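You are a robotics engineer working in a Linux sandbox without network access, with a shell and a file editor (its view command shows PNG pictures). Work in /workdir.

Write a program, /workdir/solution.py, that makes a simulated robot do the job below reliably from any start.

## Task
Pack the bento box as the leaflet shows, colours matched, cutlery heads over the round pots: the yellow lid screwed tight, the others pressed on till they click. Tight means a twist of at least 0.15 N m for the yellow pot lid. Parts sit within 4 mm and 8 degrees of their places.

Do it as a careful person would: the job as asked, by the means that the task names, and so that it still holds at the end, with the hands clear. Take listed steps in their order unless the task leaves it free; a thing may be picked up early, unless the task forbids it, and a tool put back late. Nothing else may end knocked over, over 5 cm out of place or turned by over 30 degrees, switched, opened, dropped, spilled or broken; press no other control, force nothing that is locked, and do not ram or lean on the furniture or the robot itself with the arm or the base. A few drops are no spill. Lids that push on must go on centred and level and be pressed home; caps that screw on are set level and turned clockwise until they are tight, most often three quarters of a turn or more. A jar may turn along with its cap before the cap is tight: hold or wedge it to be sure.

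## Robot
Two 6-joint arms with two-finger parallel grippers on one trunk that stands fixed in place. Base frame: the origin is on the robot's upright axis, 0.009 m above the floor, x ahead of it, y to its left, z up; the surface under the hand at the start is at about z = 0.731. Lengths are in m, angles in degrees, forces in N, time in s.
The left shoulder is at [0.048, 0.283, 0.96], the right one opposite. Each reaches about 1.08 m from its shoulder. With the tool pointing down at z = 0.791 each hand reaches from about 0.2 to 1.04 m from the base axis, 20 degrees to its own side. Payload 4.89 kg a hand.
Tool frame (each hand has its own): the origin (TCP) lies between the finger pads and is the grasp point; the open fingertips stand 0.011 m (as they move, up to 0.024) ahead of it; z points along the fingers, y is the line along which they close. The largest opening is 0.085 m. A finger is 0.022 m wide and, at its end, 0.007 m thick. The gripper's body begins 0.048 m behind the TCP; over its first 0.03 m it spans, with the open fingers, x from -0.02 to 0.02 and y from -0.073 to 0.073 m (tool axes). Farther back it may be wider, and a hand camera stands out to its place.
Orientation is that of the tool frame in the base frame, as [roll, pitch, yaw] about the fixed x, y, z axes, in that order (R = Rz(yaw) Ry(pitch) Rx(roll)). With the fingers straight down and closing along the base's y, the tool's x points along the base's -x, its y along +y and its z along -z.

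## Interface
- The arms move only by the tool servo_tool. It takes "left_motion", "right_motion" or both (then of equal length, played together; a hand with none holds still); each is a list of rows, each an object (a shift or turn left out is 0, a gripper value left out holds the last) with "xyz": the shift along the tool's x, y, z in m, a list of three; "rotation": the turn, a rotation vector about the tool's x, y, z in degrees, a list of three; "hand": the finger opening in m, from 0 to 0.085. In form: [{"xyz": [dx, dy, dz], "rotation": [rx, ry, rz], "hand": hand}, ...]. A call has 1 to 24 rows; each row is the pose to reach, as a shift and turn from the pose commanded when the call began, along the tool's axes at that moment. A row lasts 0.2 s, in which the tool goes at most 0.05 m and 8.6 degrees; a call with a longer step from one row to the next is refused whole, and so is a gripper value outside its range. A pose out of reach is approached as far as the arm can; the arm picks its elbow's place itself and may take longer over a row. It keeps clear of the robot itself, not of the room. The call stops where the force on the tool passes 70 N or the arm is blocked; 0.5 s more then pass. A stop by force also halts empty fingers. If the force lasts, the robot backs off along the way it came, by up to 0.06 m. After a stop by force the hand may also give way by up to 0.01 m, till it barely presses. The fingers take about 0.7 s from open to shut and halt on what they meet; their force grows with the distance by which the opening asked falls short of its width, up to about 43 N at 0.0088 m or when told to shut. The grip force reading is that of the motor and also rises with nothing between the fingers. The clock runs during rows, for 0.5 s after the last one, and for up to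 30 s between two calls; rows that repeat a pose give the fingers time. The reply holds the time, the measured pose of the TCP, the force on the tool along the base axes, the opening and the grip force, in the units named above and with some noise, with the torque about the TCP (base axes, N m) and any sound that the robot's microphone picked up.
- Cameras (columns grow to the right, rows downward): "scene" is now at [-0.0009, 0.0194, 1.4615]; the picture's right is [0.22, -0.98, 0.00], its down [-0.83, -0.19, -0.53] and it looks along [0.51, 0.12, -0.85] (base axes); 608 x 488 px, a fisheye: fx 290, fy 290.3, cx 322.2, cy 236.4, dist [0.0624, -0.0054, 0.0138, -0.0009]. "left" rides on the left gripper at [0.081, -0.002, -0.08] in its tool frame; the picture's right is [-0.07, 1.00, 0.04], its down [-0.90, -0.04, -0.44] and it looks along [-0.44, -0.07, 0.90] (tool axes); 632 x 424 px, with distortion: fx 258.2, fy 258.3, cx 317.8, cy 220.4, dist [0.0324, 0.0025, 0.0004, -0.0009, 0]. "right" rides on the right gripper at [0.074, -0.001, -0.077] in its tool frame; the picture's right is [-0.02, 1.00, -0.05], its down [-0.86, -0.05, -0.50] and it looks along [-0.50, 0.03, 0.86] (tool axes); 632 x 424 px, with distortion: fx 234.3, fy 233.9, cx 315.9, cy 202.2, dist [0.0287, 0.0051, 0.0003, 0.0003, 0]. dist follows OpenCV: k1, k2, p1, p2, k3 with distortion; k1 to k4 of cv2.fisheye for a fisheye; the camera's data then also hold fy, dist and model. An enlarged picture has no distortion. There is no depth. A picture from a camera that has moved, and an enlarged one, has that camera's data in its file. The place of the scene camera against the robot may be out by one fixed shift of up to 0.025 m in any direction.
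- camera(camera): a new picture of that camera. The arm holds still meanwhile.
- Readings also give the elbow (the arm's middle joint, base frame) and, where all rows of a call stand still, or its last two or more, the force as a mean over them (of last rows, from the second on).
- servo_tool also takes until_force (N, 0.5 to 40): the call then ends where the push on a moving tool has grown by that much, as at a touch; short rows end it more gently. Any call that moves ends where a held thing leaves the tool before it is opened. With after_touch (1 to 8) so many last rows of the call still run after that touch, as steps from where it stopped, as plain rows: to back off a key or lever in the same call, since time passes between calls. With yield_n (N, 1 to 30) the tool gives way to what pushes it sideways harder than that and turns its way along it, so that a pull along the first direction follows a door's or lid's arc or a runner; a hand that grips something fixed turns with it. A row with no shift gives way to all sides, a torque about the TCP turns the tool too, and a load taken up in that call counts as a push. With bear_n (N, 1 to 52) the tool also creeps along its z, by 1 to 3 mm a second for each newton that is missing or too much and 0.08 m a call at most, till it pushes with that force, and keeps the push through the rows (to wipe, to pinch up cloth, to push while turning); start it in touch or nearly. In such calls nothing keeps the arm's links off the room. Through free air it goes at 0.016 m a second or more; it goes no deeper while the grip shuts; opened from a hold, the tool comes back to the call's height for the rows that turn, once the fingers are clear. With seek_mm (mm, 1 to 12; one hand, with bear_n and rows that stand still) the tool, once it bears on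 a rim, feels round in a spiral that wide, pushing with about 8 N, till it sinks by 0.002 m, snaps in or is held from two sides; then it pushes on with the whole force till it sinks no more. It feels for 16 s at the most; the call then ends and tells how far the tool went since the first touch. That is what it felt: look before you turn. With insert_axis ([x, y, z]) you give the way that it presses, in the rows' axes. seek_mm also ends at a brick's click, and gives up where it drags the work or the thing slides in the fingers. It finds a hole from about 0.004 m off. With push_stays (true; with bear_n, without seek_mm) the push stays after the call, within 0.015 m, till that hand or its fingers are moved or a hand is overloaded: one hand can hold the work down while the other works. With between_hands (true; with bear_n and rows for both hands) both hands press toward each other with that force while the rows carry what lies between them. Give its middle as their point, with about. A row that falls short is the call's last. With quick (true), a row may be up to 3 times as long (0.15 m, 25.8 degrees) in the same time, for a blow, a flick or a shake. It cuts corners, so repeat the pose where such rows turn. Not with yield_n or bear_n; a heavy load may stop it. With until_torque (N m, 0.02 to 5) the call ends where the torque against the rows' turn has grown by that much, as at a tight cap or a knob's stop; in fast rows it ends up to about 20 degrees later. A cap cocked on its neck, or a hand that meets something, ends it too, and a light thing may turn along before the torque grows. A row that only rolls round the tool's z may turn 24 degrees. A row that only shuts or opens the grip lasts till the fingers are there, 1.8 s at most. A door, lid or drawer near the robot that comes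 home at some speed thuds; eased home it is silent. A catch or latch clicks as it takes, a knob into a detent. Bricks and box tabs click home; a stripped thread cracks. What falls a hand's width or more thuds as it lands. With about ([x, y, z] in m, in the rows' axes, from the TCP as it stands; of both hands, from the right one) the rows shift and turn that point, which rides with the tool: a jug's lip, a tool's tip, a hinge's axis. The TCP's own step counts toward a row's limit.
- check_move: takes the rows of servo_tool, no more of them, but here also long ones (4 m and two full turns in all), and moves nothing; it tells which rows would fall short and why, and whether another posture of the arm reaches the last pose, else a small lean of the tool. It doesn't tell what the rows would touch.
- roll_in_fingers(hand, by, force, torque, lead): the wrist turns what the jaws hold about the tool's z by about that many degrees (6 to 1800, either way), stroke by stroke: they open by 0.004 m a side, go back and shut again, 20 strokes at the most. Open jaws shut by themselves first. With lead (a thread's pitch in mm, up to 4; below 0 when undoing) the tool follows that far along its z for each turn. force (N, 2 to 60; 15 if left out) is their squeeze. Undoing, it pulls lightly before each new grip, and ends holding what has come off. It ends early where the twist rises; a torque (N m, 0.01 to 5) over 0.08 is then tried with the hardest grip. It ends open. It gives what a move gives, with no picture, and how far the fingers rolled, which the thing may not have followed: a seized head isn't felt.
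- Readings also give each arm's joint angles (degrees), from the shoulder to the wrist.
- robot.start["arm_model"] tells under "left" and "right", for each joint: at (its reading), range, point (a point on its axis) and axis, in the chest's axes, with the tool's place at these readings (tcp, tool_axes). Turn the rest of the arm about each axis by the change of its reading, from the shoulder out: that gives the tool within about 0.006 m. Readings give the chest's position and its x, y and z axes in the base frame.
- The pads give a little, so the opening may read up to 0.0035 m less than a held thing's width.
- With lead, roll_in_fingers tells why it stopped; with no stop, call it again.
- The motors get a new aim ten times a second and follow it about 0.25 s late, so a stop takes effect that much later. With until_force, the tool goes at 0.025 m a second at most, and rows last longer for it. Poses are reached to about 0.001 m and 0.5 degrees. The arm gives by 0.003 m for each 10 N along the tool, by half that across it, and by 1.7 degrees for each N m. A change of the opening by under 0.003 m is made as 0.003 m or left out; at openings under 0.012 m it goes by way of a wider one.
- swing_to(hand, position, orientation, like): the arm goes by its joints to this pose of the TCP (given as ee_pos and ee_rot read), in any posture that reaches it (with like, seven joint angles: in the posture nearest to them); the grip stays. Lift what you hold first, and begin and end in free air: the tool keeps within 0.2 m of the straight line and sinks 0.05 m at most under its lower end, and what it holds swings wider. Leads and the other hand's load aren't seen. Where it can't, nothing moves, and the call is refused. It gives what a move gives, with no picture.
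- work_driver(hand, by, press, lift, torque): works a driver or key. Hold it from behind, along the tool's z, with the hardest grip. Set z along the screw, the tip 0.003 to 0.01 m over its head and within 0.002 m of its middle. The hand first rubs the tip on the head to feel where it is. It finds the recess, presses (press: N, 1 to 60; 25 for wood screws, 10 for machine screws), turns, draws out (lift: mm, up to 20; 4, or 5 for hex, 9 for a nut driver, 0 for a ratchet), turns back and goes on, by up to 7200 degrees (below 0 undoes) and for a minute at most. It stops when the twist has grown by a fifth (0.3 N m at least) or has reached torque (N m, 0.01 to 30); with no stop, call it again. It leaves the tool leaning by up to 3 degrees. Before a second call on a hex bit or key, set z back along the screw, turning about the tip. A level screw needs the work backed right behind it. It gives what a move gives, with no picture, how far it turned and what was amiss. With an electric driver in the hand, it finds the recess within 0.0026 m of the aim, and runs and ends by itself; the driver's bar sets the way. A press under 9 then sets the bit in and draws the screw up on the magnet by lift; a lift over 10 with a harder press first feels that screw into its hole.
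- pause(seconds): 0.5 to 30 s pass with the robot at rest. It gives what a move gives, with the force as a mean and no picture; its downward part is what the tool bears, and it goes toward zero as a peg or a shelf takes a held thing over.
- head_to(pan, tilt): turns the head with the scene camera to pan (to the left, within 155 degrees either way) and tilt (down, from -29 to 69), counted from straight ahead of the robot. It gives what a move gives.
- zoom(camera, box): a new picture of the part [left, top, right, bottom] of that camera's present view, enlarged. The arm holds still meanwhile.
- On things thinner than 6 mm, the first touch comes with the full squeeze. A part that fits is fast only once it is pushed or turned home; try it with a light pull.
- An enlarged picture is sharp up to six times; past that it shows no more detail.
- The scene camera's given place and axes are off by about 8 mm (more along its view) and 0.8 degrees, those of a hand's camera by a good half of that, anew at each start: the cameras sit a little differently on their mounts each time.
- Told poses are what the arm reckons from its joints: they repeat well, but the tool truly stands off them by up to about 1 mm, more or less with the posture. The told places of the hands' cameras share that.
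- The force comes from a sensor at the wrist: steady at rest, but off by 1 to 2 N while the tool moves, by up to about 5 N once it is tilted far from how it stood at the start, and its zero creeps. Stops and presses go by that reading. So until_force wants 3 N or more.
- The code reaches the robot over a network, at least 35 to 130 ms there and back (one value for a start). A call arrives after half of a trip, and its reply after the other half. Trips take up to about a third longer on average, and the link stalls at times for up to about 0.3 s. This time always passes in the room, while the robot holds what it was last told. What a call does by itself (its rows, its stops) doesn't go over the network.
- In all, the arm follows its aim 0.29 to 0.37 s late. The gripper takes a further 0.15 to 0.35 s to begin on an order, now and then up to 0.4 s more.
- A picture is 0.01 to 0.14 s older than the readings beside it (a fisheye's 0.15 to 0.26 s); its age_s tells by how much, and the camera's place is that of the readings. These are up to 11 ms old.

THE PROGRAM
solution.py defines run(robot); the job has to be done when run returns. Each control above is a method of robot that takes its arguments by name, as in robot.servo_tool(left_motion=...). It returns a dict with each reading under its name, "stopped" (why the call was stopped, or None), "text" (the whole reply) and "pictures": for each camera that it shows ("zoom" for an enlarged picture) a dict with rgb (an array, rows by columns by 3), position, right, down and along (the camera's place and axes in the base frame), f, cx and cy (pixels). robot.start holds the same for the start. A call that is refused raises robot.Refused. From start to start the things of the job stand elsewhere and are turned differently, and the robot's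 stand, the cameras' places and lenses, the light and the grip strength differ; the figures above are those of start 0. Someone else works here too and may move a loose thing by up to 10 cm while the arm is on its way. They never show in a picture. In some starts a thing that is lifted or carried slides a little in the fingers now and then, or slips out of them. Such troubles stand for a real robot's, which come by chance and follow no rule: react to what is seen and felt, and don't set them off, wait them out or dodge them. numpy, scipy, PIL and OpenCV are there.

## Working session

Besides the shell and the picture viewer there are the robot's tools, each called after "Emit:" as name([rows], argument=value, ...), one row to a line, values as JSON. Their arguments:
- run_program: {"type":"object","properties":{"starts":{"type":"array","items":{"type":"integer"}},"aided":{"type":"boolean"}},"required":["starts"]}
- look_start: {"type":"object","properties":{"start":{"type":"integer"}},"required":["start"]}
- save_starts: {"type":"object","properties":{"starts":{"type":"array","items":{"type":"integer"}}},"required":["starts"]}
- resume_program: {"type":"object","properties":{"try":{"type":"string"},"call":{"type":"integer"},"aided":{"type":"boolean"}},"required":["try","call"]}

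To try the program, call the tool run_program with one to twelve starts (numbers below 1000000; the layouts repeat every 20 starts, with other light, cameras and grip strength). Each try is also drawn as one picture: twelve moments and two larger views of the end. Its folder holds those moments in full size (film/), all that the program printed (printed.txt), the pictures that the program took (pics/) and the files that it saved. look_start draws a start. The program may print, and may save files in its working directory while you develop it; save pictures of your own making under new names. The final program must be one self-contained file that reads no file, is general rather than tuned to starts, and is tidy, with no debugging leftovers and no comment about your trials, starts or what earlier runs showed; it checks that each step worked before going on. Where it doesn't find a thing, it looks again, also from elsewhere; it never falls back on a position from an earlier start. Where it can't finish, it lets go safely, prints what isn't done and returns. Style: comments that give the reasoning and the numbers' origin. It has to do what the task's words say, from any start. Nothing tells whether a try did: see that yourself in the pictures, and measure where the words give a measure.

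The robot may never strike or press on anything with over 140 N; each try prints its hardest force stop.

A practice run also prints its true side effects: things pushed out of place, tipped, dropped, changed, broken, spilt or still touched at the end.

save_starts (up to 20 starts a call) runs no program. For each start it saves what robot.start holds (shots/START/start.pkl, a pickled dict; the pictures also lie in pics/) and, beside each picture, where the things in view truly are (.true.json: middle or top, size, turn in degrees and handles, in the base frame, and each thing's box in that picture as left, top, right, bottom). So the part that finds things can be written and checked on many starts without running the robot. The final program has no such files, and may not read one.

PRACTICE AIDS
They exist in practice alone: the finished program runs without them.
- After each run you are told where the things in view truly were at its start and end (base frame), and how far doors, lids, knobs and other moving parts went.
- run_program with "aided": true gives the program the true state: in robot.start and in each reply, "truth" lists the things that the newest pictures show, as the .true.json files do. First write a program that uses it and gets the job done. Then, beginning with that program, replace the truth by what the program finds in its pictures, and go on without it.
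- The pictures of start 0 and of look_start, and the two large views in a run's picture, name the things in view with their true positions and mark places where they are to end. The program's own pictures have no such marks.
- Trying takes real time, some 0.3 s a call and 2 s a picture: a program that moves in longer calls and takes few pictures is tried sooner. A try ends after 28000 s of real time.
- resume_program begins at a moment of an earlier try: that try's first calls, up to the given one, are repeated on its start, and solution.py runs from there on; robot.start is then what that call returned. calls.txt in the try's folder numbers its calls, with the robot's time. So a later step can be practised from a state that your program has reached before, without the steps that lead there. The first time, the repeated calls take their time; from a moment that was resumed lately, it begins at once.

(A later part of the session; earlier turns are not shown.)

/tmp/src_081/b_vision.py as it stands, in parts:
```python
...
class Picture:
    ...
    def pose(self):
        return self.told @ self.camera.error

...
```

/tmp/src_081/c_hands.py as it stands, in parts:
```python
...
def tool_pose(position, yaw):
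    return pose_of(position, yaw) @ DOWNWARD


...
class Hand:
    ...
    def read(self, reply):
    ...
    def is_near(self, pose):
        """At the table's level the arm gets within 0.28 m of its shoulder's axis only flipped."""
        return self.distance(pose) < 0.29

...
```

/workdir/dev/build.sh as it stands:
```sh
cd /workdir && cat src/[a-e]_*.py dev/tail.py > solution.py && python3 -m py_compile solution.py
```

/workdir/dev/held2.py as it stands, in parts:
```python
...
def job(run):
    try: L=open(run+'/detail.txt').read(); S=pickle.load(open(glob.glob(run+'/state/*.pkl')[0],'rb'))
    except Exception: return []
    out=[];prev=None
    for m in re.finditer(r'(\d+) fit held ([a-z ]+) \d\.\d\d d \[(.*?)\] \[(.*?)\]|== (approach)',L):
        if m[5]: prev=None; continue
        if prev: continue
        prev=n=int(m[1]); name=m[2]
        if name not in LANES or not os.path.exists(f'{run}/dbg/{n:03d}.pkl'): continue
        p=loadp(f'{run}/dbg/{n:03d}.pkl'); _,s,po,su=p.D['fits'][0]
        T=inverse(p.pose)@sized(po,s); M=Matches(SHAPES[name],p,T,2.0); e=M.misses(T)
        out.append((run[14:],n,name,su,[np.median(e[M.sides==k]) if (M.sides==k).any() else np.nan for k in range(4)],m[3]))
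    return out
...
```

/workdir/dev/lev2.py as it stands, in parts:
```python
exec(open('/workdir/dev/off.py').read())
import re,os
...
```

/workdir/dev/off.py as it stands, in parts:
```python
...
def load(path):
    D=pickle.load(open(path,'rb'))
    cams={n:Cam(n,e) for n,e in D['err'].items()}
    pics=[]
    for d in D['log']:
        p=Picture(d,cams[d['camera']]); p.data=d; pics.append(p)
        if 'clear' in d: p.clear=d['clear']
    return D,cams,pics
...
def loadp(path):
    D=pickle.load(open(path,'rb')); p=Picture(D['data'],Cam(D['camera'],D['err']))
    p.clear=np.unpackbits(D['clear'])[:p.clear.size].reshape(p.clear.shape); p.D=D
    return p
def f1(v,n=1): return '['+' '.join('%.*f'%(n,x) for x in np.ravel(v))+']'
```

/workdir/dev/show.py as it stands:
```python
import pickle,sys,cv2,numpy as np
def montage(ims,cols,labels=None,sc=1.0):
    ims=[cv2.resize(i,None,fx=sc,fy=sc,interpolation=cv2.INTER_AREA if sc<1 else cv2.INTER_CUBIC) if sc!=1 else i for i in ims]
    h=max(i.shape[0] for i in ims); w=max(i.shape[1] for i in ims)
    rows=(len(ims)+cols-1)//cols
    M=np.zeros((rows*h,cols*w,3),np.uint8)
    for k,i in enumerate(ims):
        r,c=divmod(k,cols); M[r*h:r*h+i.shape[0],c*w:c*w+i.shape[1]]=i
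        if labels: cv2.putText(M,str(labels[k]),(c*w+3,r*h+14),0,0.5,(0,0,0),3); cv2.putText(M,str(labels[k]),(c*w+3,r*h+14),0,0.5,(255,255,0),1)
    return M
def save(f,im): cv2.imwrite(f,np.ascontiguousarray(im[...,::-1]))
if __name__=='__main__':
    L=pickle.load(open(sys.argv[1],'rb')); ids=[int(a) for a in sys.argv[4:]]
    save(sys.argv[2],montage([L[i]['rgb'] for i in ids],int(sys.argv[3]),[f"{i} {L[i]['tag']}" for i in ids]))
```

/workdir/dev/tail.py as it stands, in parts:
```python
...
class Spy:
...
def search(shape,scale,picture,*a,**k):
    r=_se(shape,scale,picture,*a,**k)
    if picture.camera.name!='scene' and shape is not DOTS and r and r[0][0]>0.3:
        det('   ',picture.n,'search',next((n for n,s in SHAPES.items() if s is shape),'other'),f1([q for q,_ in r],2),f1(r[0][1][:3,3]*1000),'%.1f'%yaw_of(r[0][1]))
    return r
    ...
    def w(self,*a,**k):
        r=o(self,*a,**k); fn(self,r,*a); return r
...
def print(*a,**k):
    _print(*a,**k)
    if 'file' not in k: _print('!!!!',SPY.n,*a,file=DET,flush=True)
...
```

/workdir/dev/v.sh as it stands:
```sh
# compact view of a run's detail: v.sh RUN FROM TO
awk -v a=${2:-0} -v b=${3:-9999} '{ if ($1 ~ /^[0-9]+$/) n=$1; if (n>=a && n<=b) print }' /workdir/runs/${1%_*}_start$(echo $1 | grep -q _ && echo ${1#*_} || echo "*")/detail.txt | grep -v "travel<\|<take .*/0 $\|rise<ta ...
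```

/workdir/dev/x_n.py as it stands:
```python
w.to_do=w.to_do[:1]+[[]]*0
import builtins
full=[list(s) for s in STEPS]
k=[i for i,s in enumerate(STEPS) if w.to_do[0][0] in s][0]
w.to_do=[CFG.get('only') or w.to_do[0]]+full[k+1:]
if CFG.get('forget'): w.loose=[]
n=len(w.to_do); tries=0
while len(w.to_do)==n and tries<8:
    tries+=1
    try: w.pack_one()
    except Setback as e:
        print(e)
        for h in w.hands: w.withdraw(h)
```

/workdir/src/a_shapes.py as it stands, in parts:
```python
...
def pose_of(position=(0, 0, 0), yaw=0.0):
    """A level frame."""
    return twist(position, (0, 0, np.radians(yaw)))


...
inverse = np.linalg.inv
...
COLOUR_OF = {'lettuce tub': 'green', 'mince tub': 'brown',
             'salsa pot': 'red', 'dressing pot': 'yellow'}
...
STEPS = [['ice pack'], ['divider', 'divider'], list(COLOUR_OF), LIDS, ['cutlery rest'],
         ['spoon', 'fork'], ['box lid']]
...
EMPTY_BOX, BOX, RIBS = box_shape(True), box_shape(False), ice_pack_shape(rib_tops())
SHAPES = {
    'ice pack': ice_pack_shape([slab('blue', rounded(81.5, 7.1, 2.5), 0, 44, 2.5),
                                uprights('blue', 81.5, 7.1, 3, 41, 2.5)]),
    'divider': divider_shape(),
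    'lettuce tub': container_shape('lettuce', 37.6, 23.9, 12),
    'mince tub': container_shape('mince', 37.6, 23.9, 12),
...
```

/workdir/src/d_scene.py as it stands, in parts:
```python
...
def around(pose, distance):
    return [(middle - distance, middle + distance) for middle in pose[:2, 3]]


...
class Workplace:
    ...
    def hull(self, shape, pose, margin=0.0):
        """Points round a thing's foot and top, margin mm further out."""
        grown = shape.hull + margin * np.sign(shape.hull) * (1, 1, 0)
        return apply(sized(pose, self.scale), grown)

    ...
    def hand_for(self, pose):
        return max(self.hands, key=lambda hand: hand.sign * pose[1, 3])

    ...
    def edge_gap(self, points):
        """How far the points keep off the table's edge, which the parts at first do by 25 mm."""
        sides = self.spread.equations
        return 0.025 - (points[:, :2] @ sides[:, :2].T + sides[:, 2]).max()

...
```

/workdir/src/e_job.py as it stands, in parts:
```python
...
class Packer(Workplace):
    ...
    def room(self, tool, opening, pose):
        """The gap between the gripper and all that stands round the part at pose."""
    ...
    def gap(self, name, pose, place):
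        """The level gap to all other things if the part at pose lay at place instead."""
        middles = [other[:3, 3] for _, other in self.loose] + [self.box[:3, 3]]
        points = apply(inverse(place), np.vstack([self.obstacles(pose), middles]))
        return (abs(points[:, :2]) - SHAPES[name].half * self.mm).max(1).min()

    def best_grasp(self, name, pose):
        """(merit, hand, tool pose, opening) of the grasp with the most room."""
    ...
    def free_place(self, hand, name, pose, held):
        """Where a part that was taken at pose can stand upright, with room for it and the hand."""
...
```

```bash
cd /workdir && grep -v -E 'fit held' runs/082_start254/detail.txt | cut -c1-170 | sed -n 1,60p
```

```text
272 r move<travel<park 17  p [451.0 -420.3 1129.8] [179.8 0.2 -179.8] F [0.1 0.3 -0.2] T [-0.03 0.03 -0.01] w 84.7/0 
276 r move<travel<approach 15  p [719.5 -258.1 882.6] [180.0 -0.2 -179.8] F [-0.3 0.0 0.1] T [0.00 -0.03 0.01] w 84.7/0 
    277 search upended dressing pot [0.87 0.87 0.87] [713.5 -254.2 730.7] -0.0
278 r move<travel<approach 5  p [713.5 -254.0 842.5] [180.0 -0.2 -179.8] F [0.5 -0.1 0.4] T [0.04 0.07 0.02] w 84.7/0 
    279 search fallen dressing pot [0.33 0.29 0.26 0.26 0.25 0.00] [712.5 -255.1 730.5] -2.8
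    279 search upended dressing pot [0.84 0.84 0.84 0.84] [713.1 -254.2 730.6] -0.0
== approach upended dressing pot [713.2 -254.2 730.8] -0.0 merit 8.6 room 24.5
280 r move<take 10  p [713.5 -254.1 842.7] [179.9 -0.2 -119.8] F [-0.2 0.0 0.9] T [0.00 -0.05 0.00] w 84.7/0 
282 r move<take 10  p [713.6 -254.1 842.7] [-180.0 -0.2 -179.9] F [-0.4 0.8 0.3] T [-0.11 -0.06 0.02] w 46.1/0 
283 r feel<take 11 {'until_force': 4.0} p [713.6 -254.5 792.8] [-180.0 -0.2 -179.9] F [-0.2 0.0 0.5] T [0.02 -0.03 0.03] w 46.1/0 
    284 fit take upended dressing pot 0.84 d [-0.3 0.2 0.0] [0.0 0.0 0.0] at [712.9 -254.1 730.8] -0.0
    281 fit take upended dressing pot 0.84 d [0.8 0.0 -1.3] [0.0 0.0 0.0] at [713.6 -254.0 729.5] -0.0
    281 fit take upended dressing pot 0.84 d [5.1 0.3 -9.1] [0.0 0.0 0.0] at [713.6 -254.0 729.5] -0.0
    281 fit take upended dressing pot 0.84 d [-3.6 -0.3 6.6] [0.0 0.0 0.0] at [713.7 -254.0 729.5] -0.0
285 r feel<take 5 {'until_force': 4.0} p [713.3 -254.1 778.7] [-180.0 -0.2 -179.9] F [-0.2 0.2 0.8] T [-0.02 -0.02 0.03] w 46.1/0 
286 r fingers<grips<take 2  p [712.8 -254.2 778.7] [-179.9 0.3 -179.9] F [-0.3 0.1 1.3] T [-0.01 -0.02 0.01] w 34.8/36 
287 r move<rise<lift 5  p [712.9 -254.4 798.3] [-179.9 0.3 -179.9] F [-0.1 0.6 -0.1] T [-0.06 0.00 0.00] w 34.8/36 
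288 r move<lift<bring_in 8  p [697.4 -249.5 863.3] [180.0 0.0 -179.9] F [-0.1 0.0 0.2] T [0.01 0.00 0.00] w 34.8/36 
289 r move<travel<park 15  p [449.1 -419.9 1128.8] [180.0 -0.1 -179.9] F [0.1 0.2 -0.2] T [-0.02 0.02 0.01] w 34.8/36 
290 r move<hand_over<bring_in 24  p [491.4 -185.2 1031.9] [105.6 -46.5 -158.1] F [-0.9 -0.4 -3.6] T [0.26 0.29 -0.03] w 34.8/36 
291 r move<hand_over<bring_in 16  p [480.8 -0.0 1011.4] [68.6 -18.5 -148.0] F [-1.5 -1.9 -4.6] T [0.27 0.40 -0.18] w 34.8/36 
292 l move<hand_over<bring_in 22  p [442.1 81.6 1045.1] [-136.7 61.9 162.3] F [-0.9 -1.0 -0.2] T [0.12 0.00 0.26] w 56.0/0 
293 l feel<hand_over<bring_in 16 {'until_force': 4.0} p [453.5 56.2 1033.5] [-136.6 61.9 162.4] F [-0.3 -1.1 -0.7] T [0.06 0.03 0.20] w 56.0/0 
294 l fingers<grips<hand_over<bring_in 2  p [453.8 56.6 1033.3] [-136.7 61.9 162.4] F [0.6 -0.4 -0.6] T [0.08 0.02 0.22] w 35.7/17 
295 r fingers<hand_over<bring_in 2  p [480.6 -0.1 1011.5] [68.9 -18.7 -148.0] F [-1.4 -1.5 -3.5] T [0.19 0.35 -0.13] w 49.9/0 
296 r move<hand_over<bring_in 7  p [512.7 -68.6 984.3] [68.9 -18.7 -148.0] F [-1.3 -1.3 -3.3] T [0.18 0.34 -0.14] w 49.9/0 
297 r move<travel<park 24  p [472.6 -293.2 1078.0] [156.0 -38.3 176.8] F [-0.6 -0.3 -2.1] T [0.07 0.16 -0.02] w 49.9/0 
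298 r move<travel<park 15  p [449.5 -420.2 1130.2] [-179.8 -0.3 -179.8] F [0.1 0.0 0.5] T [0.00 0.01 -0.02] w 49.9/0 
== free [520.0 320.0 730.8] 90
299 l move<travel<park 22  p [450.8 419.8 1129.5] [-179.9 -0.1 -180.0] F [0.7 -0.8 0.1] T [0.12 0.10 0.01] w 35.7/18 
300 l fingers<grips<set_aside<bring_in 2  p [450.8 419.7 1129.5] [-179.9 -0.1 -180.0] F [0.9 -0.9 0.2] T [0.14 0.14 0.01] w 35.7/17 
301 l move<travel<put_down 11  p [519.6 319.9 869.5] [-179.9 -0.1 -180.0] F [1.6 0.5 0.0] T [-0.07 0.24 0.03] w 35.7/18 
302 l move<put_down<set_aside 2  p [519.6 319.9 869.6] [-179.9 -0.1 -180.0] F [1.4 0.2 0.1] T [-0.02 0.20 0.03] w 35.7/18 
303 l feel<lower 19 {'until_force': 4.0} p [520.0 320.0 794.3] [-179.9 -0.1 -180.0] F [1.1 -0.2 -0.4] T [0.04 0.16 0.04] w 35.7/17 
304 l feel<set_down<lower 10 {'until_force': 4.0} p [520.0 320.0 786.7] [-179.9 -0.1 -180.0] F [0.9 -0.7 1.0] T [0.10 0.17 0.05] w 35.7/18 stopped in row 7 (
== lower dressing pot True off [0.0 0.0 -1.4] [0.1 0.1 -0.0]
305 l fingers<let_go<set_aside<bring_in 2  p [520.0 320.0 786.7] [-179.9 -0.1 -180.0] F [0.9 -0.2 0.3] T [0.04 0.16 0.04] w 38.9/0 
306 l move<withdraw<let_go 5  p [520.0 319.9 801.8] [-179.9 -0.1 -180.0] F [0.8 0.0 0.1] T [0.01 0.13 0.02] w 38.9/0 
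307 l move<rise<withdraw 4  p [520.0 320.1 843.1] [-179.9 -0.1 -180.0] F [0.8 -0.1 -0.6] T [0.02 0.13 0.02] w 38.9/0 
!!!! 307 the dressing pot has to be set down for another grasp
308 l move<withdraw 5  p [519.8 320.0 858.0] [-179.9 -0.1 -180.0] F [1.3 0.1 -0.1] T [0.00 0.19 0.01] w 38.9/0 
309 l move<rise<withdraw 2  p [519.9 320.0 867.7] [-179.9 -0.1 -180.0] F [1.1 -0.4 0.2] T [0.07 0.16 0.02] w 38.9/0 
310 l move<travel<approach 4  p [519.9 319.8 882.8] [-179.9 0.0 -180.0] F [0.3 0.3 0.3] T [-0.03 0.06 0.01] w 85.3/0 
    311 search dressing pot [0.96 0.96 0.96 0.20 0.13 0.00] [521.7 319.7 730.4] -0.0
312 l move<travel<approach 5  p [521.9 319.6 842.8] [-179.9 0.0 -180.0] F [1.1 -0.2 0.1] T [0.04 0.16 0.03] w 85.3/0 
    313 search dressing pot [0.96 0.96 0.96 0.19 0.08 0.00] [521.7 319.8 730.4] -0.0
== approach dressing pot [521.8 319.8 730.8] -0.0 merit 8.6 room 42.1
314 l move<take 10  p [521.9 319.6 842.9] [180.0 0.0 -119.9] F [0.7 -0.7 0.0] T [0.11 0.11 0.02] w 85.3/0 
316 l move<take 10  p [521.9 319.6 843.0] [-179.9 0.0 179.9] F [0.9 -0.1 0.1] T [0.01 0.14 0.04] w 48.1/0 
317 l feel<take 11 {'until_force': 4.0} p [521.8 319.8 792.4] [-179.9 0.1 180.0] F [0.7 0.5 0.0] T [-0.06 0.11 0.04] w 48.1/0 
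    318 fit take dressing pot 0.96 d [-0.1 -0.1 0.0] [0.0 0.0 0.0] at [521.6 319.7 730.8] -0.0
    315 fit take dressing pot 0.95 d [0.3 -0.0 -0.7] [0.0 0.0 0.0] at [521.9 319.7 730.0] -0.0
    315 fit take dressing pot 0.95 d [4.7 -0.5 -8.6] [0.0 0.0 0.0] at [521.9 319.7 730.0] -0.0
    315 fit take dressing pot 0.95 d [-4.1 0.4 7.1] [0.0 0.0 0.0] at [521.9 319.7 730.0] -0.0
319 l feel<take 4 {'until_force': 4.0} p [521.8 319.5 781.7] [-179.9 0.1 180.0] F [0.6 0.3 0.1] T [-0.04 0.11 0.03] w 48.1/0 
320 l fingers<grips<take 2  p [521.9 319.6 781.7] [-179.9 0.1 180.0] F [0.9 0.6 0.2] T [-0.09 0.16 0.03] w 35.7/21 
321 l move<rise<lift 5  p [521.6 319.8 801.2] [-179.9 0.1 180.0] F [1.3 -0.2 -0.2] T [0.03 0.21 0.02] w 35.7/21 
322 l move<lift<bring_in 7  p [521.7 319.5 865.6] [-179.9 0.1 180.0] F [1.5 0.0 -0.5] T [0.02 0.23 0.02] w 35.7/21 
323 l move<travel<find_box 15  p [587.9 7.1 865.2] [-180.0 0.3 -98.7] F [1.0 0.4 -0.4] T [-0.06 0.17 0.03] w 35.7/21 
    324 fit find_box box 1.00 d [-0.8 0.0 0.0] [0.0 0.0 0.7] at [586.8 3.4 730.8] -8.0
```

```bash
cd /workdir && cat > /tmp/t4.py <<'E'
exec(open('/workdir/dev/off.py').read())
import re,os
from multiprocessing import Pool
cv2.setNumThreads(1)
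def job(d):
    try: L=open(d+'/detail.txt').read()
    except Exception: return []
    out=[]
    for m in re.finditer(r' (\d+) search [^\n]*\n== approach (\w+ (?:tub|pot)) \[(.*?)\] (\S+)',L):
        try: p=loadp(f'{d}/dbg/{int(m[1]):03d}.pkl')
        except Exception: continue
        s=p.D['fits'][0][1]; pose=pose_of(np.array(m[3].split(),float)/1000,float(m[4]))
        q=lambda n: max([e[0] for e in search(SHAPES[n],s,p,around(pose,0.016),pose[2,3])],default=0)
        out.append((q(m[2])-max(q('upended '+n) for n in COLOUR_OF),q(m[2]),d[14:],m[1],m[2]))
    return out
R=sum(Pool(2).map(job,sorted(glob.glob('/workdir/runs/0[678]*_start*'))),[])
print(len(R))
for r in sorted(R)[:6]: print(r)
E
OMP_NUM_THREADS=1 python3 /tmp/t4.py
cat > /tmp/t5.py <<'E'
exec(open('/workdir/dev/off.py').read())
import re,os
from multiprocessing import Pool
cv2.setNumThreads(1)
class R: pass
def job(d):
    f=min(glob.glob(d+'/state/*.pkl'),key=lambda f:int(os.path.basename(f)[:-4]))
    S=pickle.load(open(f,'rb')); r=R(); r.start=S['start']; w=Packer(r); w.__dict__.update(S['d'])
    w.spread=ConvexHull(np.vstack([w.hull(SHAPES[n],p)[:,:2] for n,p in w.loose if n!='divider']+[w.hull(BOX,w.box)[:,:2]]))
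    all_=list(w.loose); out=[]
    step=lambda n:[i for i,s in enumerate(STEPS) if n in s][0]
    def gaps(n,p,pl,held): 
        h=w.hull(SHAPES[n],pl)
        return f1([1000*x for x in (w.gap(n,p,pl),w.room(pl@inverse(held),0.085,p),w.edge_gap(h))],0)
    for n,p in all_:
        h=w.hand_for(p)
        if h.is_near(tool_pose(p[:3,3],0)):
            w.loose=[e for e in all_ if step(e[0])>=step(n)]
            g=w.best_grasp(n,p); h.joints[5]=-90; held=inverse(g[2])@p
            pl=w.free_place(h,n,p,held); h.joints[5]=90
            out.append('%s %s %s'%(n,f1(pl[:2,3]*100,0),gaps(n,p,pl,held)))
    w.loose=[e for e in all_ if step(e[0])>=1]
    for h in w.hands:
        held=inverse(tool_pose((0.023,0,0.06),0)); p=h.parking@held
        pl=w.free_place(h,'divider',p,held); out.append('div %s %s'%(f1(pl[:2,3]*100,0),gaps('divider',p,pl,held)))
    return d[23:]+' '+'; '.join(out)
ds={}
for d in sorted(glob.glob('/workdir/runs/0[678]*_start*')):
    if glob.glob(d+'/state/[4-9][0-9].pkl') and 'scale' in open(d+'/detail.txt').read(): ds[int(d.split('start')[1])%20]=d
for l in Pool(2).map(job,[ds[k] for k in sorted(ds)]): print(l)
E
OMP_NUM_THREADS=1 python3 /tmp/t5.py
```

```text
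242
(np.float64(0.5418518518518518), np.float64(0.7088888888888888), '061_start174', '166', 'salsa pot')
(np.float64(0.5468128654970759), np.float64(0.6966666666666665), '075_start204', '145', 'salsa pot')
(np.float64(0.6187908496732025), np.float64(0.763235294117647), '061_start173', '142', 'salsa pot')
(np.float64(0.628579721362229), np.float64(0.6996323529411763), '075_start202', '167', 'salsa pot')
(np.float64(0.631622807017544), np.float64(0.7741666666666668), '061_start176', '146', 'salsa pot')
(np.float64(0.676388888888889), np.float64(0.7741666666666668), '077_start236', '167', 'salsa pot')multiprocessing.pool.RemoteTraceback: 
"""
Traceback (most recent call last):
  File "/tmp/t5.py", line 19, in job
    g=w.best_grasp(n,p); h.joints[5]=-90; held=inverse(g[2])@p
  File "<string>", line 1417, in best_grasp
  File "<string>", line 1370, in place_of
KeyError: 'cutlery rest'
"""

The above exception was the direct cause of the following exception:

Traceback (most recent call last):
  File "/tmp/t5.py", line 30, in <module>
    for l in Pool(2).map(job,[ds[k] for k in sorted(ds)]): print(l)
             ~~~~~~~~~~~^^^^^^^^^^^^^^^^^^^^^^^^^^^^^^^^^
KeyError: 'cutlery rest'
```

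```bash
cd /workdir && sed -i "s/    all_=list(w.loose); out=\[\]/    all_=list(w.loose); out=[]; w.packed['cutlery rest']=w.in_frame(0,0,48)/" /tmp/t5.py && OMP_NUM_THREADS=1 python3 /tmp/t5.py
```

```text
240 div [40 38] [25 103 53]; div [42 -26] [26 28 51]
241 div [64 36] [26 114 58]; div [64 -28] [29 62 39]
242 div [50 2] [28 42 37]; div [62 -36] [27 57 129]
243 div [58 26] [33 95 77]; div [42 -40] [25 29 57]
244 div [42 34] [28 79 27]; div [62 -30] [26 55 84]
245 div [70 34] [27 59 93]; div [52 -42] [32 54 61]
246 div [44 30] [44 103 29]; div [46 -42] [26 42 84]
247 salsa pot [40 -42] [42 31 32]; fork [42 40] [36 32 42]; div [58 36] [25 110 89]; div [44 -42] [32 38 48]
248 div [68 40] [29 112 60]; div [66 -34] [26 93 105]
249 div [56 36] [23 108 38]; div [48 -26] [29 42 38]
170 div [58 32] [29 75 139]; div [42 -40] [30 40 87]
231 spoon [38 32] [35 51 118]; fork [40 42] [39 31 69]; div [58 38] [30 55 84]; div [42 -30] [28 24 31]
232 spoon [40 42] [42 73 56]; div [64 38] [26 97 70]; div [58 -36] [73 49 25]
253 div [50 26] [25 44 41]; div [64 -36] [29 115 34]
254 div [60 26] [25 42 130]; div [42 -40] [29 103 36]
255 brown lid [38 -34] [36 107 67]; div [68 40] [26 112 80]; div [42 -28] [25 28 100]
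236 div [66 36] [28 109 106]; div [44 -26] [27 47 26]
237 div [48 40] [24 104 42]; div [42 -38] [28 30 64]
258 fork [38 42] [44 31 29]; div [38 30] [27 82 65]; div [60 -30] [26 55 88]
259 spoon [38 40] [29 64 32]; div [60 38] [31 114 72]; div [52 -42] [28 87 127]
```

```bash
cd /workdir && grep -E '^(==|!!!!)' runs/081_start253/detail.txt | cut -c1-110 | sed -n 1,12p; grep -n -E 'mince tub' runs/081_start253/detail.txt | grep -v 'fit held' | cut -c1-130 | sed -n 2,20p; grep -B8 -m1 '!!!!' runs/081_start248/detail.txt | grep -E 'search|!!!' | cut -c1-120
```

```text
==== state 52 left [['ice pack']] cpu 55
== approach ice pack [471.6 232.0 742.7] 100.1 merit 8.2 room 35.8
!!!! 68 the ice pack slipped in the fingers; trying again
== approach ice pack [607.4 131.7 759.9] 4.0 merit 8.6 room 6.2
== lower ice pack True off [0.2 0.0 0.2] [0.2 -0.1 0.2]
!!!! 94 the ice pack is not seen in the fingers; trying again
== approach ice pack [619.0 132.1 750.5] 3.9 merit 8.6 room 7.2
== held ice pack seen [-0.1 -0.4 -3.2] tilt 0.2
== lower ice pack True off [-0.1 0.2 2.0] [0.2 0.1 0.1]
==== state 125 left [['divider', 'divider']] cpu 62
== approach divider [708.0 -118.1 747.9] 74.1 merit 8.3 room 24.2
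== held divider seen [-0.1 -0.1 -0.1] tilt 0.3
228:==== state 184 left [['lettuce tub', 'mince tub', 'salsa pot', 'dressing pot']] cpu 63
269:==== state 212 left [['lettuce tub', 'mince tub', 'dressing pot']] cpu 64
310:==== state 240 left [['lettuce tub', 'mince tub']] cpu 65
351:==== state 268 left [['mince tub']] cpu 66
354:    271 search mince tub [1.00 1.00 1.00 0.37 0.36 0.30] [774.4 117.5 742.4] 89.7
357:    274 search mince tub [0.99 0.99 0.99 0.38 0.37 0.29] [774.4 117.2 742.1] 90.1
358:== approach mince tub [774.4 117.2 742.7] 90.1 merit 7.1 room 7.5
362:    279 fit take mince tub 0.96 d [0.6 -0.0 0.0] [0.0 0.0 -0.3] at [774.4 117.8 742.7] 89.7
363:    276 fit take mince tub 0.93 d [-0.4 -0.2 -0.9] [0.0 0.0 0.1] at [774.6 117.4 741.8] 89.9
364:    276 fit take mince tub 0.93 d [-5.2 -0.5 -8.5] [0.0 0.0 0.1] at [774.6 117.4 741.8] 89.9
365:    276 fit take mince tub 0.93 d [4.3 0.1 6.7] [0.0 0.0 0.1] at [774.6 117.4 741.8] 89.9
380:== held mince tub seen [-0.3 -0.2 0.6] tilt 0.1
384:== lower mince tub False off [0.4 0.0 4.2] [-0.0 0.0 0.1]
396:== held mince tub seen [-0.1 0.1 -3.5] tilt 0.1
400:== lower mince tub False off [0.1 0.2 4.0] [0.0 0.0 -0.1]
412:== held mince tub seen [-0.2 -0.2 -3.0] tilt 0.3
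416:== lower mince tub False off [-0.3 -0.2 4.0] [-0.2 -0.1 -0.0]
423:== lower mince tub False off [-0.7 0.4 4.1] [-0.1 -0.2 -0.1]
427:!!!! 312 the mince tub does not go in; trying again
    94 search divider [0.50 0.31 0.27 0.25 0.25 0.25] [409.9 -478.0 746.2] 91.6
    94 search flat divider [0.45 0.27 0.23 0.22] [389.8 -478.6 746.4] 91.6
    95 search divider [0.51 0.45 0.43 0.41 0.35 0.30] [376.5 -417.0 746.3] 129.6
    95 search flat divider [0.36 0.33 0.27 0.25 0.24 0.23] [387.5 -397.7 746.2] 91.6
!!!! 95 the divider is not where it was seen; trying again
```

```bash
cd /workdir && W=200 sh dev/v.sh 081_253 279 325 | grep -v -E 'fit held|askew' | cut -c1-175; ls runs/081_start253/dbg | grep -E '^(28|29).*jpg' | tr '\n' ' '
```

```text
 279 fit take mince tub 0.96 d [0.6 -0.0 0.0] [0.0 0.0 -0.3] at [774.4 117.8 742.7] 89.7
281 l fingers<grips<take 2 p [774.6 117.4 795.7] [-179.9 0.0 90.3] F [0.0 -0.1 1.1] T [0.12 0.02 0.00] w 46.0/19 
282 l move<rise<lift 5 p [774.6 117.4 816.1] [-179.9 0.0 90.3] F [0.1 0.3 -0.9] T [-0.02 0.02 -0.02] w 46.0/19 
283 l move<lift<bring_in 7 p [774.1 117.6 880.5] [-179.9 0.0 90.3] F [0.1 -0.9 -1.0] T [0.13 0.02 -0.03] w 46.0/19 
 285 fit find_box box 1.00 d [0.4 -0.1 -0.3] [0.0 0.0 0.1] at [646.7 74.9 742.4] -65.6
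== held mince tub seen [-0.3 -0.2 0.6] tilt 0.1
287 l move<set_in<bring_in 4 p [585.8 109.5 880.1] [180.0 0.1 114.6] F [0.8 0.0 -0.8] T [0.01 0.10 0.00] w 46.0/19 
288 l feel<lower 19 p [586.2 109.4 808.3] [180.0 0.1 114.6] F [0.4 0.2 -0.5] T [-0.03 0.05 0.01] w 45.6/19 
289 l feel<set_down<lower 10 p [586.2 109.5 795.3] [180.0 0.0 114.6] F [-0.1 0.7 0.4] T [-0.04 -0.01 0.00] w 45.6/18 stopped in row 10 
== lower mince tub False off [0.4 0.0 4.2] [-0.0 0.0 0.1]
290 l move<set_in<bring_in 13 p [586.0 109.7 881.6] [180.0 0.1 114.6] F [0.3 0.2 -1.1] T [-0.02 0.04 -0.03] w 45.6/18 
 292 fit find_box box 0.99 d [-0.2 0.0 -0.2] [0.0 0.0 -0.1] at [646.7 75.1 742.5] -65.6
== held mince tub seen [-0.1 0.1 -3.5] tilt 0.1
294 l move<set_in<bring_in 4 p [586.0 109.6 879.9] [180.0 0.1 114.6] F [0.6 -0.4 -0.9] T [0.08 0.07 -0.01] w 45.6/18 
295 l feel<lower 19 p [586.3 109.5 808.2] [180.0 0.1 114.6] F [0.0 -0.2 -0.2] T [0.04 0.00 -0.01] w 45.6/18 
296 l feel<set_down<lower 10 p [586.3 109.6 795.5] [180.0 0.0 114.6] F [0.0 -0.5 2.6] T [0.05 0.08 0.00] w 45.6/18 
== lower mince tub False off [0.1 0.2 4.0] [0.0 0.0 -0.1]
297 l move<set_in<bring_in 13 p [585.7 109.9 879.3] [180.0 0.1 114.6] F [0.4 -0.1 -0.4] T [0.03 0.07 -0.03] w 45.6/18 
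 299 fit find_box box 0.99 d [-0.0 0.2 -0.2] [0.0 0.0 0.0] at [646.8 75.2 742.4] -65.6
== held mince tub seen [-0.2 -0.2 -3.0] tilt 0.3
301 l move<set_in<bring_in 4 p [586.5 109.4 880.4] [179.7 -0.3 114.6] F [0.4 -0.7 -0.9] T [0.12 0.05 -0.01] w 45.6/18 
302 l feel<lower 19 p [586.3 109.4 807.7] [179.7 -0.2 114.6] F [0.0 -0.4 -0.8] T [0.06 -0.01 0.00] w 45.6/18 
303 l feel<set_down<lower 10 p [586.4 109.2 795.5] [179.8 -0.1 114.5] F [-0.6 0.1 3.1] T [-0.02 0.03 -0.04] w 45.6/18 
== lower mince tub False off [-0.3 -0.2 4.0] [-0.2 -0.1 -0.0]
304 l move<set_in<bring_in 13 p [586.6 109.4 879.1] [-179.9 -0.3 114.6] F [0.3 -0.2 -1.3] T [0.05 0.04 -0.02] w 45.6/18 
305 l fingers<grips<set_aside<bring_in 2 p [586.8 109.4 879.0] [-179.9 -0.3 114.6] F [0.4 -0.3 -1.5] T [0.07 0.06 -0.01] w 45.6/19 
307 l move<put_down<set_aside 2 p [774.7 117.1 880.5] [-179.8 -0.2 90.0] F [-0.2 0.2 -0.6] T [-0.02 -0.01 0.00] w 45.6/18 
308 l feel<lower 20 p [774.8 117.0 804.6] [-179.9 0.3 90.0] F [0.4 -0.1 0.2] T [0.02 0.05 0.00] w 45.6/17 
309 l feel<set_down<lower 10 p [775.0 116.7 791.6] [-180.0 0.2 90.4] F [0.6 -0.8 0.3] T [0.14 0.00 -0.04] w 45.6/18 
== lower mince tub False off [-0.7 0.4 4.1] [-0.1 -0.2 -0.1]
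310 l fingers<let_go<set_aside<bring_in 2 p [775.0 116.7 791.6] [-180.0 0.2 90.5] F [0.3 -0.9 0.1] T [0.15 0.04 -0.02] w 48.8/0 
311 l move<withdraw<let_go 5 p [774.9 116.5 805.5] [-180.0 0.1 90.5] F [-0.1 -0.4 -0.4] T [0.07 0.01 0.00] w 48.8/0 
312 l move<rise<withdraw 5 p [774.8 116.8 855.9] [-180.0 0.1 90.5] F [0.6 -0.2 0.0] T [0.03 0.10 -0.05] w 48.8/0 
!!!! 312 the mince tub does not go in; trying again
313 l move<withdraw 5 p [774.9 116.4 870.8] [-180.0 0.1 90.5] F [0.2 0.2 -0.3] T [-0.02 0.02 -0.03] w 48.8/0 
314 l move<rise<withdraw 2 p [774.9 116.6 880.1] [-180.0 0.2 90.5] F [0.1 -0.7 -0.2] T [0.10 0.03 -0.02] w 48.8/0 
 317 search mince tub [1.00 1.00 0.47 0.40 0.32 0.29] [774.7 116.5 742.4] 90.7
 320 search mince tub [1.00 1.00 0.41 0.36 0.36 0.20] [774.9 116.8 742.0] 90.3
== approach mince tub [774.9 116.7 742.7] 90.3 merit 7.1 room 7.8
 325 fit take mince tub 0.99 d [0.3 0.1 0.0] [0.0 0.0 0.1] at [774.8 117.0 742.7] 90.4
 322 fit take mince tub 0.83 d [-0.6 -0.2 -1.1] [0.0 0.0 0.0] at [775.0 116.4 741.6] 90.4
 322 fit take mince tub 0.83 d [-5.4 -0.5 -8.7] [0.0 0.0 0.0] at [775.0 116.4 741.6] 90.4
 322 fit take mince tub 0.83 d [4.2 0.1 6.6] [0.0 0.0 0.0] at [775.0 116.4 741.6] 90.4
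285.jpg 286.jpg 292.jpg 293.jpg 299.jpg 
```

```bash
cd /workdir && sh dev/build.sh; echo '{"state":"/workdir/runs/081_start258/state/81.pkl","exec":"/workdir/dev/x_n.py"}' > dev/cfg.json
```

```text
(no output)
```

Emit:
resume_program(try="081_start258", call=81)

```text
start 258: the program ran to its end; ended at 310 s after 68 calls; force stops 0; side effects: none; picture: runs/083_start258/film.png
truly, at the start (base frame, m): bento box middle [0.584, 0.051, 0.776], turned -3.0 degrees; ice pack middle [0.299, 0.088, 0.762], turned 175.0 degrees; divider middle [0.369, -0.16, 0.762], turned 88.0 degrees; divider middle [0.425, -0.145, 0.767], turned 89.0 degrees; lettuce tub middle [0.477, -0.071, 0.759], turned -16.0 degrees; mince tub middle [0.537, -0.16, 0.759], turned -61.0 degrees; salsa pot middle [0.505, -0.339, 0.759], turned 162.0 degrees; dressing pot middle [0.495, -0.26, 0.759], turned -136.0 degrees; travel fork middle [0.318, 0.411, 0.745], turned 99.0 degrees; travel spoon middle [0.343, 0.185, 0.745], turned 98.0 degrees; cutlery rest middle [0.418, 0.112, 0.747], turned 96.0 degrees; green tub lid middle [0.694, -0.116, 0.746], turned -150.0 degrees; brown tub lid middle [0.409, -0.263, 0.746], turned -154.0 degrees; red pot lid middle [0.691, -0.347, 0.746], turned 36.0 degrees; yellow pot lid middle [0.331, -0.119, 0.746], turned -92.0 degrees; bento lid middle [0.576, 0.387, 0.758], turned 61.0 degrees
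truly, at the end (base frame, m): bento box middle [0.584, 0.051, 0.776], turned -3.0 degrees; ice pack middle [0.585, 0.052, 0.766], turned 177.0 degrees; divider middle [0.642, 0.049, 0.766], turned -4.0 degrees; divider middle [0.529, 0.054, 0.766], turned -3.0 degrees; lettuce tub middle [0.477, -0.071, 0.759], turned -16.0 degrees; mince tub middle [0.537, -0.16, 0.759], turned -61.0 degrees; salsa pot middle [0.505, -0.339, 0.759], turned 162.0 degrees; dressing pot middle [0.495, -0.26, 0.759], turned -136.0 degrees; travel fork middle [0.318, 0.411, 0.745], turned 99.0 degrees; travel spoon middle [0.343, 0.185, 0.745], turned 98.0 degrees; cutlery rest middle [0.418, 0.112, 0.747], turned 96.0 degrees; green tub lid middle [0.694, -0.116, 0.746], turned -150.0 degrees; brown tub lid middle [0.409, -0.263, 0.746], turned -154.0 degrees; red pot lid middle [0.691, -0.347, 0.746], turned 36.0 degrees; yellow pot lid middle [0.331, -0.119, 0.746], turned -92.0 degrees; bento lid middle [0.576, 0.387, 0.758], turned 61.0 degrees
left: [['lettuce tub', 'mince tub', 'salsa pot', 'dressing pot'], ['green lid', 'brown lid', 'red lid', 'yellow lid'], ['cutlery rest'], ['spoon', 'fork'], ['box lid']] calls 149 cpu 2
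```

```bash
cd /workdir && grep -E '^(==|!!!!)|fit take|search divider' runs/083_start258/detail.txt | cut -c1-120 | sed -n 1,45p; echo '{"state":"/workdir/runs/081_start244/state/131.pkl","exec":"/workdir/dev/x_n.py","forget":true}' > dev/cfg.json
```

```text
    85 search divider [0.84 0.79 0.67 0.47 0.42 0.40] [369.2 -161.3 745.7] 88.3
    87 search divider [0.75 0.74 0.74 0.67 0.56 0.47] [369.7 -156.1 745.8] 88.3
    89 search divider [0.84 0.81 0.81 0.67 0.47 0.40] [369.5 -161.5 745.7] 88.3
== approach divider [369.5 -161.5 745.8] 88.3 merit 8.1 room 28.4
    94 fit take divider 0.82 d [-0.4 0.2 0.0] [0.0 0.0 0.0] at [369.3 -162.0 745.8] 88.4
    91 fit take divider 0.93 d [1.2 0.2 -5.0] [0.0 0.0 0.2] at [369.2 -160.7 740.8] 88.6
    91 fit take divider 0.44 d [5.1 0.0 -2.7] [0.0 0.0 0.7] at [369.6 -160.7 751.3] 89.0
    91 fit take divider 0.93 d [-2.6 -0.1 3.1] [0.0 0.0 0.2] at [369.2 -160.7 740.8] 88.6
== held divider seen [0.0 -0.0 2.9] tilt 0.1
== lower divider True off [-0.2 0.6 2.6] [-0.1 0.1 0.3]
==== state 118 left [['divider']] cpu 1
    120 search divider [1.00 1.00 0.75 0.50 0.36 0.14] [425.7 -146.1 746.9] 88.7
    122 search divider [1.00 1.00 1.00 1.00 0.72 0.49] [425.5 -146.0 746.6] 88.9
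== approach divider [425.5 -146.1 745.8] 88.9 merit 8.1 room 30.3
    127 fit take divider 1.00 d [0.5 -0.1 0.0] [0.0 0.0 0.0] at [425.6 -145.6 745.8] 88.9
    124 fit take divider 0.89 d [-0.0 0.1 -0.1] [0.0 0.0 0.2] at [425.5 -145.7 745.7] 89.1
    124 fit take divider 0.89 d [3.8 0.3 -8.3] [0.0 0.0 0.2] at [425.5 -145.7 745.7] 89.1
    124 fit take divider 0.87 d [-3.8 -0.0 8.0] [0.0 0.0 0.2] at [425.5 -145.6 745.7] 89.1
== held divider seen [0.0 -0.0 2.1] tilt 0.2
== lower divider True off [-0.4 0.5 1.9] [0.2 -0.2 0.2]
==== state 148 left [['lettuce tub', 'mince tub', 'salsa pot', 'dressing pot']] cpu 2
!!!! 149 left: [['lettuce tub', 'mince tub', 'salsa pot', 'dressing pot'], ['green lid', 'brown lid', 'red lid', 'yellow
```

Emit:
resume_program(try="081_start244", call=148)

```text
start 244: the program ran to its end; ended at 965 s after 208 calls; force stops 0; side effects: none; picture: runs/084_start244/film.png
truly, at the start (base frame, m): bento box middle [0.589, 0.079, 0.783], turned 105.0 degrees; ice pack middle [0.451, 0.013, 0.768], turned 21.0 degrees; divider middle [0.74, -0.12, 0.774], turned 88.0 degrees; divider middle [0.777, -0.121, 0.774], turned 88.0 degrees; lettuce tub middle [0.615, -0.111, 0.765], turned 60.0 degrees; mince tub middle [0.542, -0.211, 0.765], turned -15.0 degrees; salsa pot middle [0.768, 0.03, 0.765], turned 77.0 degrees; dressing pot middle [0.556, -0.428, 0.765], turned 49.0 degrees; travel fork middle [0.386, 0.455, 0.751], turned -84.0 degrees; travel spoon middle [0.399, 0.23, 0.751], turned 101.0 degrees; cutlery rest middle [0.529, 0.363, 0.753], turned -99.0 degrees; green tub lid middle [0.746, -0.262, 0.752], turned -85.0 degrees; brown tub lid middle [0.646, -0.238, 0.752], turned 178.0 degrees; red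 pot lid middle [0.527, -0.342, 0.752], turned 41.0 degrees; yellow pot lid middle [0.467, -0.116, 0.752], turned 91.0 degrees; bento lid middle [0.717, 0.413, 0.764], turned -1.0 degrees
truly, at the end (base frame, m): bento box middle [0.589, 0.079, 0.783], turned 105.0 degrees; ice pack middle [0.589, 0.08, 0.773], turned 105.0 degrees; divider middle [0.573, 0.137, 0.773], turned -75.0 degrees; divider middle [0.603, 0.026, 0.775], turned 122.0 degrees; lettuce tub middle [0.615, -0.111, 0.765], turned 60.0 degrees; mince tub middle [0.542, -0.211, 0.765], turned -15.0 degrees; salsa pot middle [0.768, 0.03, 0.765], turned 77.0 degrees; dressing pot middle [0.556, -0.428, 0.765], turned 49.0 degrees; travel fork middle [0.386, 0.455, 0.751], turned -84.0 degrees; travel spoon middle [0.399, 0.23, 0.751], turned 101.0 degrees; cutlery rest middle [0.529, 0.363, 0.753], turned -99.0 degrees; green tub lid middle [0.746, -0.262, 0.752], turned -85.0 degrees; brown tub lid middle [0.646, -0.238, 0.752], turned 178.0 degrees; red pot lid middle [0.527, -0.342, 0.752], turned 41.0 degrees; yellow pot lid middle [0.467, -0.116, 0.752], turned 91.0 degrees; bento lid middle [0.717, 0.413, 0.764], turned -1.0 degrees
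the divider is no longer where it was seen
the divider is not where it was seen
the divider is not where it was seen
the divider is not where it was seen
the divider is not where it was seen
the divider is not where it was seen
the divider is not where it was seen
the divider is not where it was seen
left: [['divider'], ['lettuce tub', 'mince tub', 'salsa pot', 'dressing pot'], ['green lid', 'brown lid', 'red lid', 'yellow lid'], ['cutlery rest'], ['spoon', 'fork'], ['box lid']] calls 339 cpu 483
```

```bash
cd /workdir && grep -E '^(==|!!!!)' runs/084_start244/detail.txt | cut -c1-120 | sed -n 1,25p
```

```text
== approach divider [305.2 -292.7 777.2] 116.4 merit 5.3 room 141.4
!!!! 152 the divider is no longer where it was seen
!!!! 166 the divider is not where it was seen
!!!! 183 the divider is not where it was seen
!!!! 203 the divider is not where it was seen
!!!! 215 the divider is not where it was seen
!!!! 241 the divider is not where it was seen
!!!! 294 the divider is not where it was seen
!!!! 338 the divider is not where it was seen
!!!! 339 left: [['divider'], ['lettuce tub', 'mince tub', 'salsa pot', 'dressing pot'], ['green lid', 'brown lid', 'red 
```

```bash
cd /workdir && ls && wc -l src/*.py && awk 'length>100' src/*.py && cat dev/final.sh && cat dev/cfg.json
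```

```text
__pycache__
dev
mont.py
pics
runs
shots
solution.py
src
start0
tmp
   457 src/a_shapes.py
   298 src/b_vision.py
   218 src/c_hands.py
   305 src/d_scene.py
   748 src/e_job.py
    15 src/f_run.py
  2041 total
cd /workdir && cat src/[a-f]_*.py > solution.py && python3 -m py_compile solution.py
{"state":"/workdir/runs/081_start244/state/131.pkl","exec":"/workdir/dev/x_n.py","forget":true}
```

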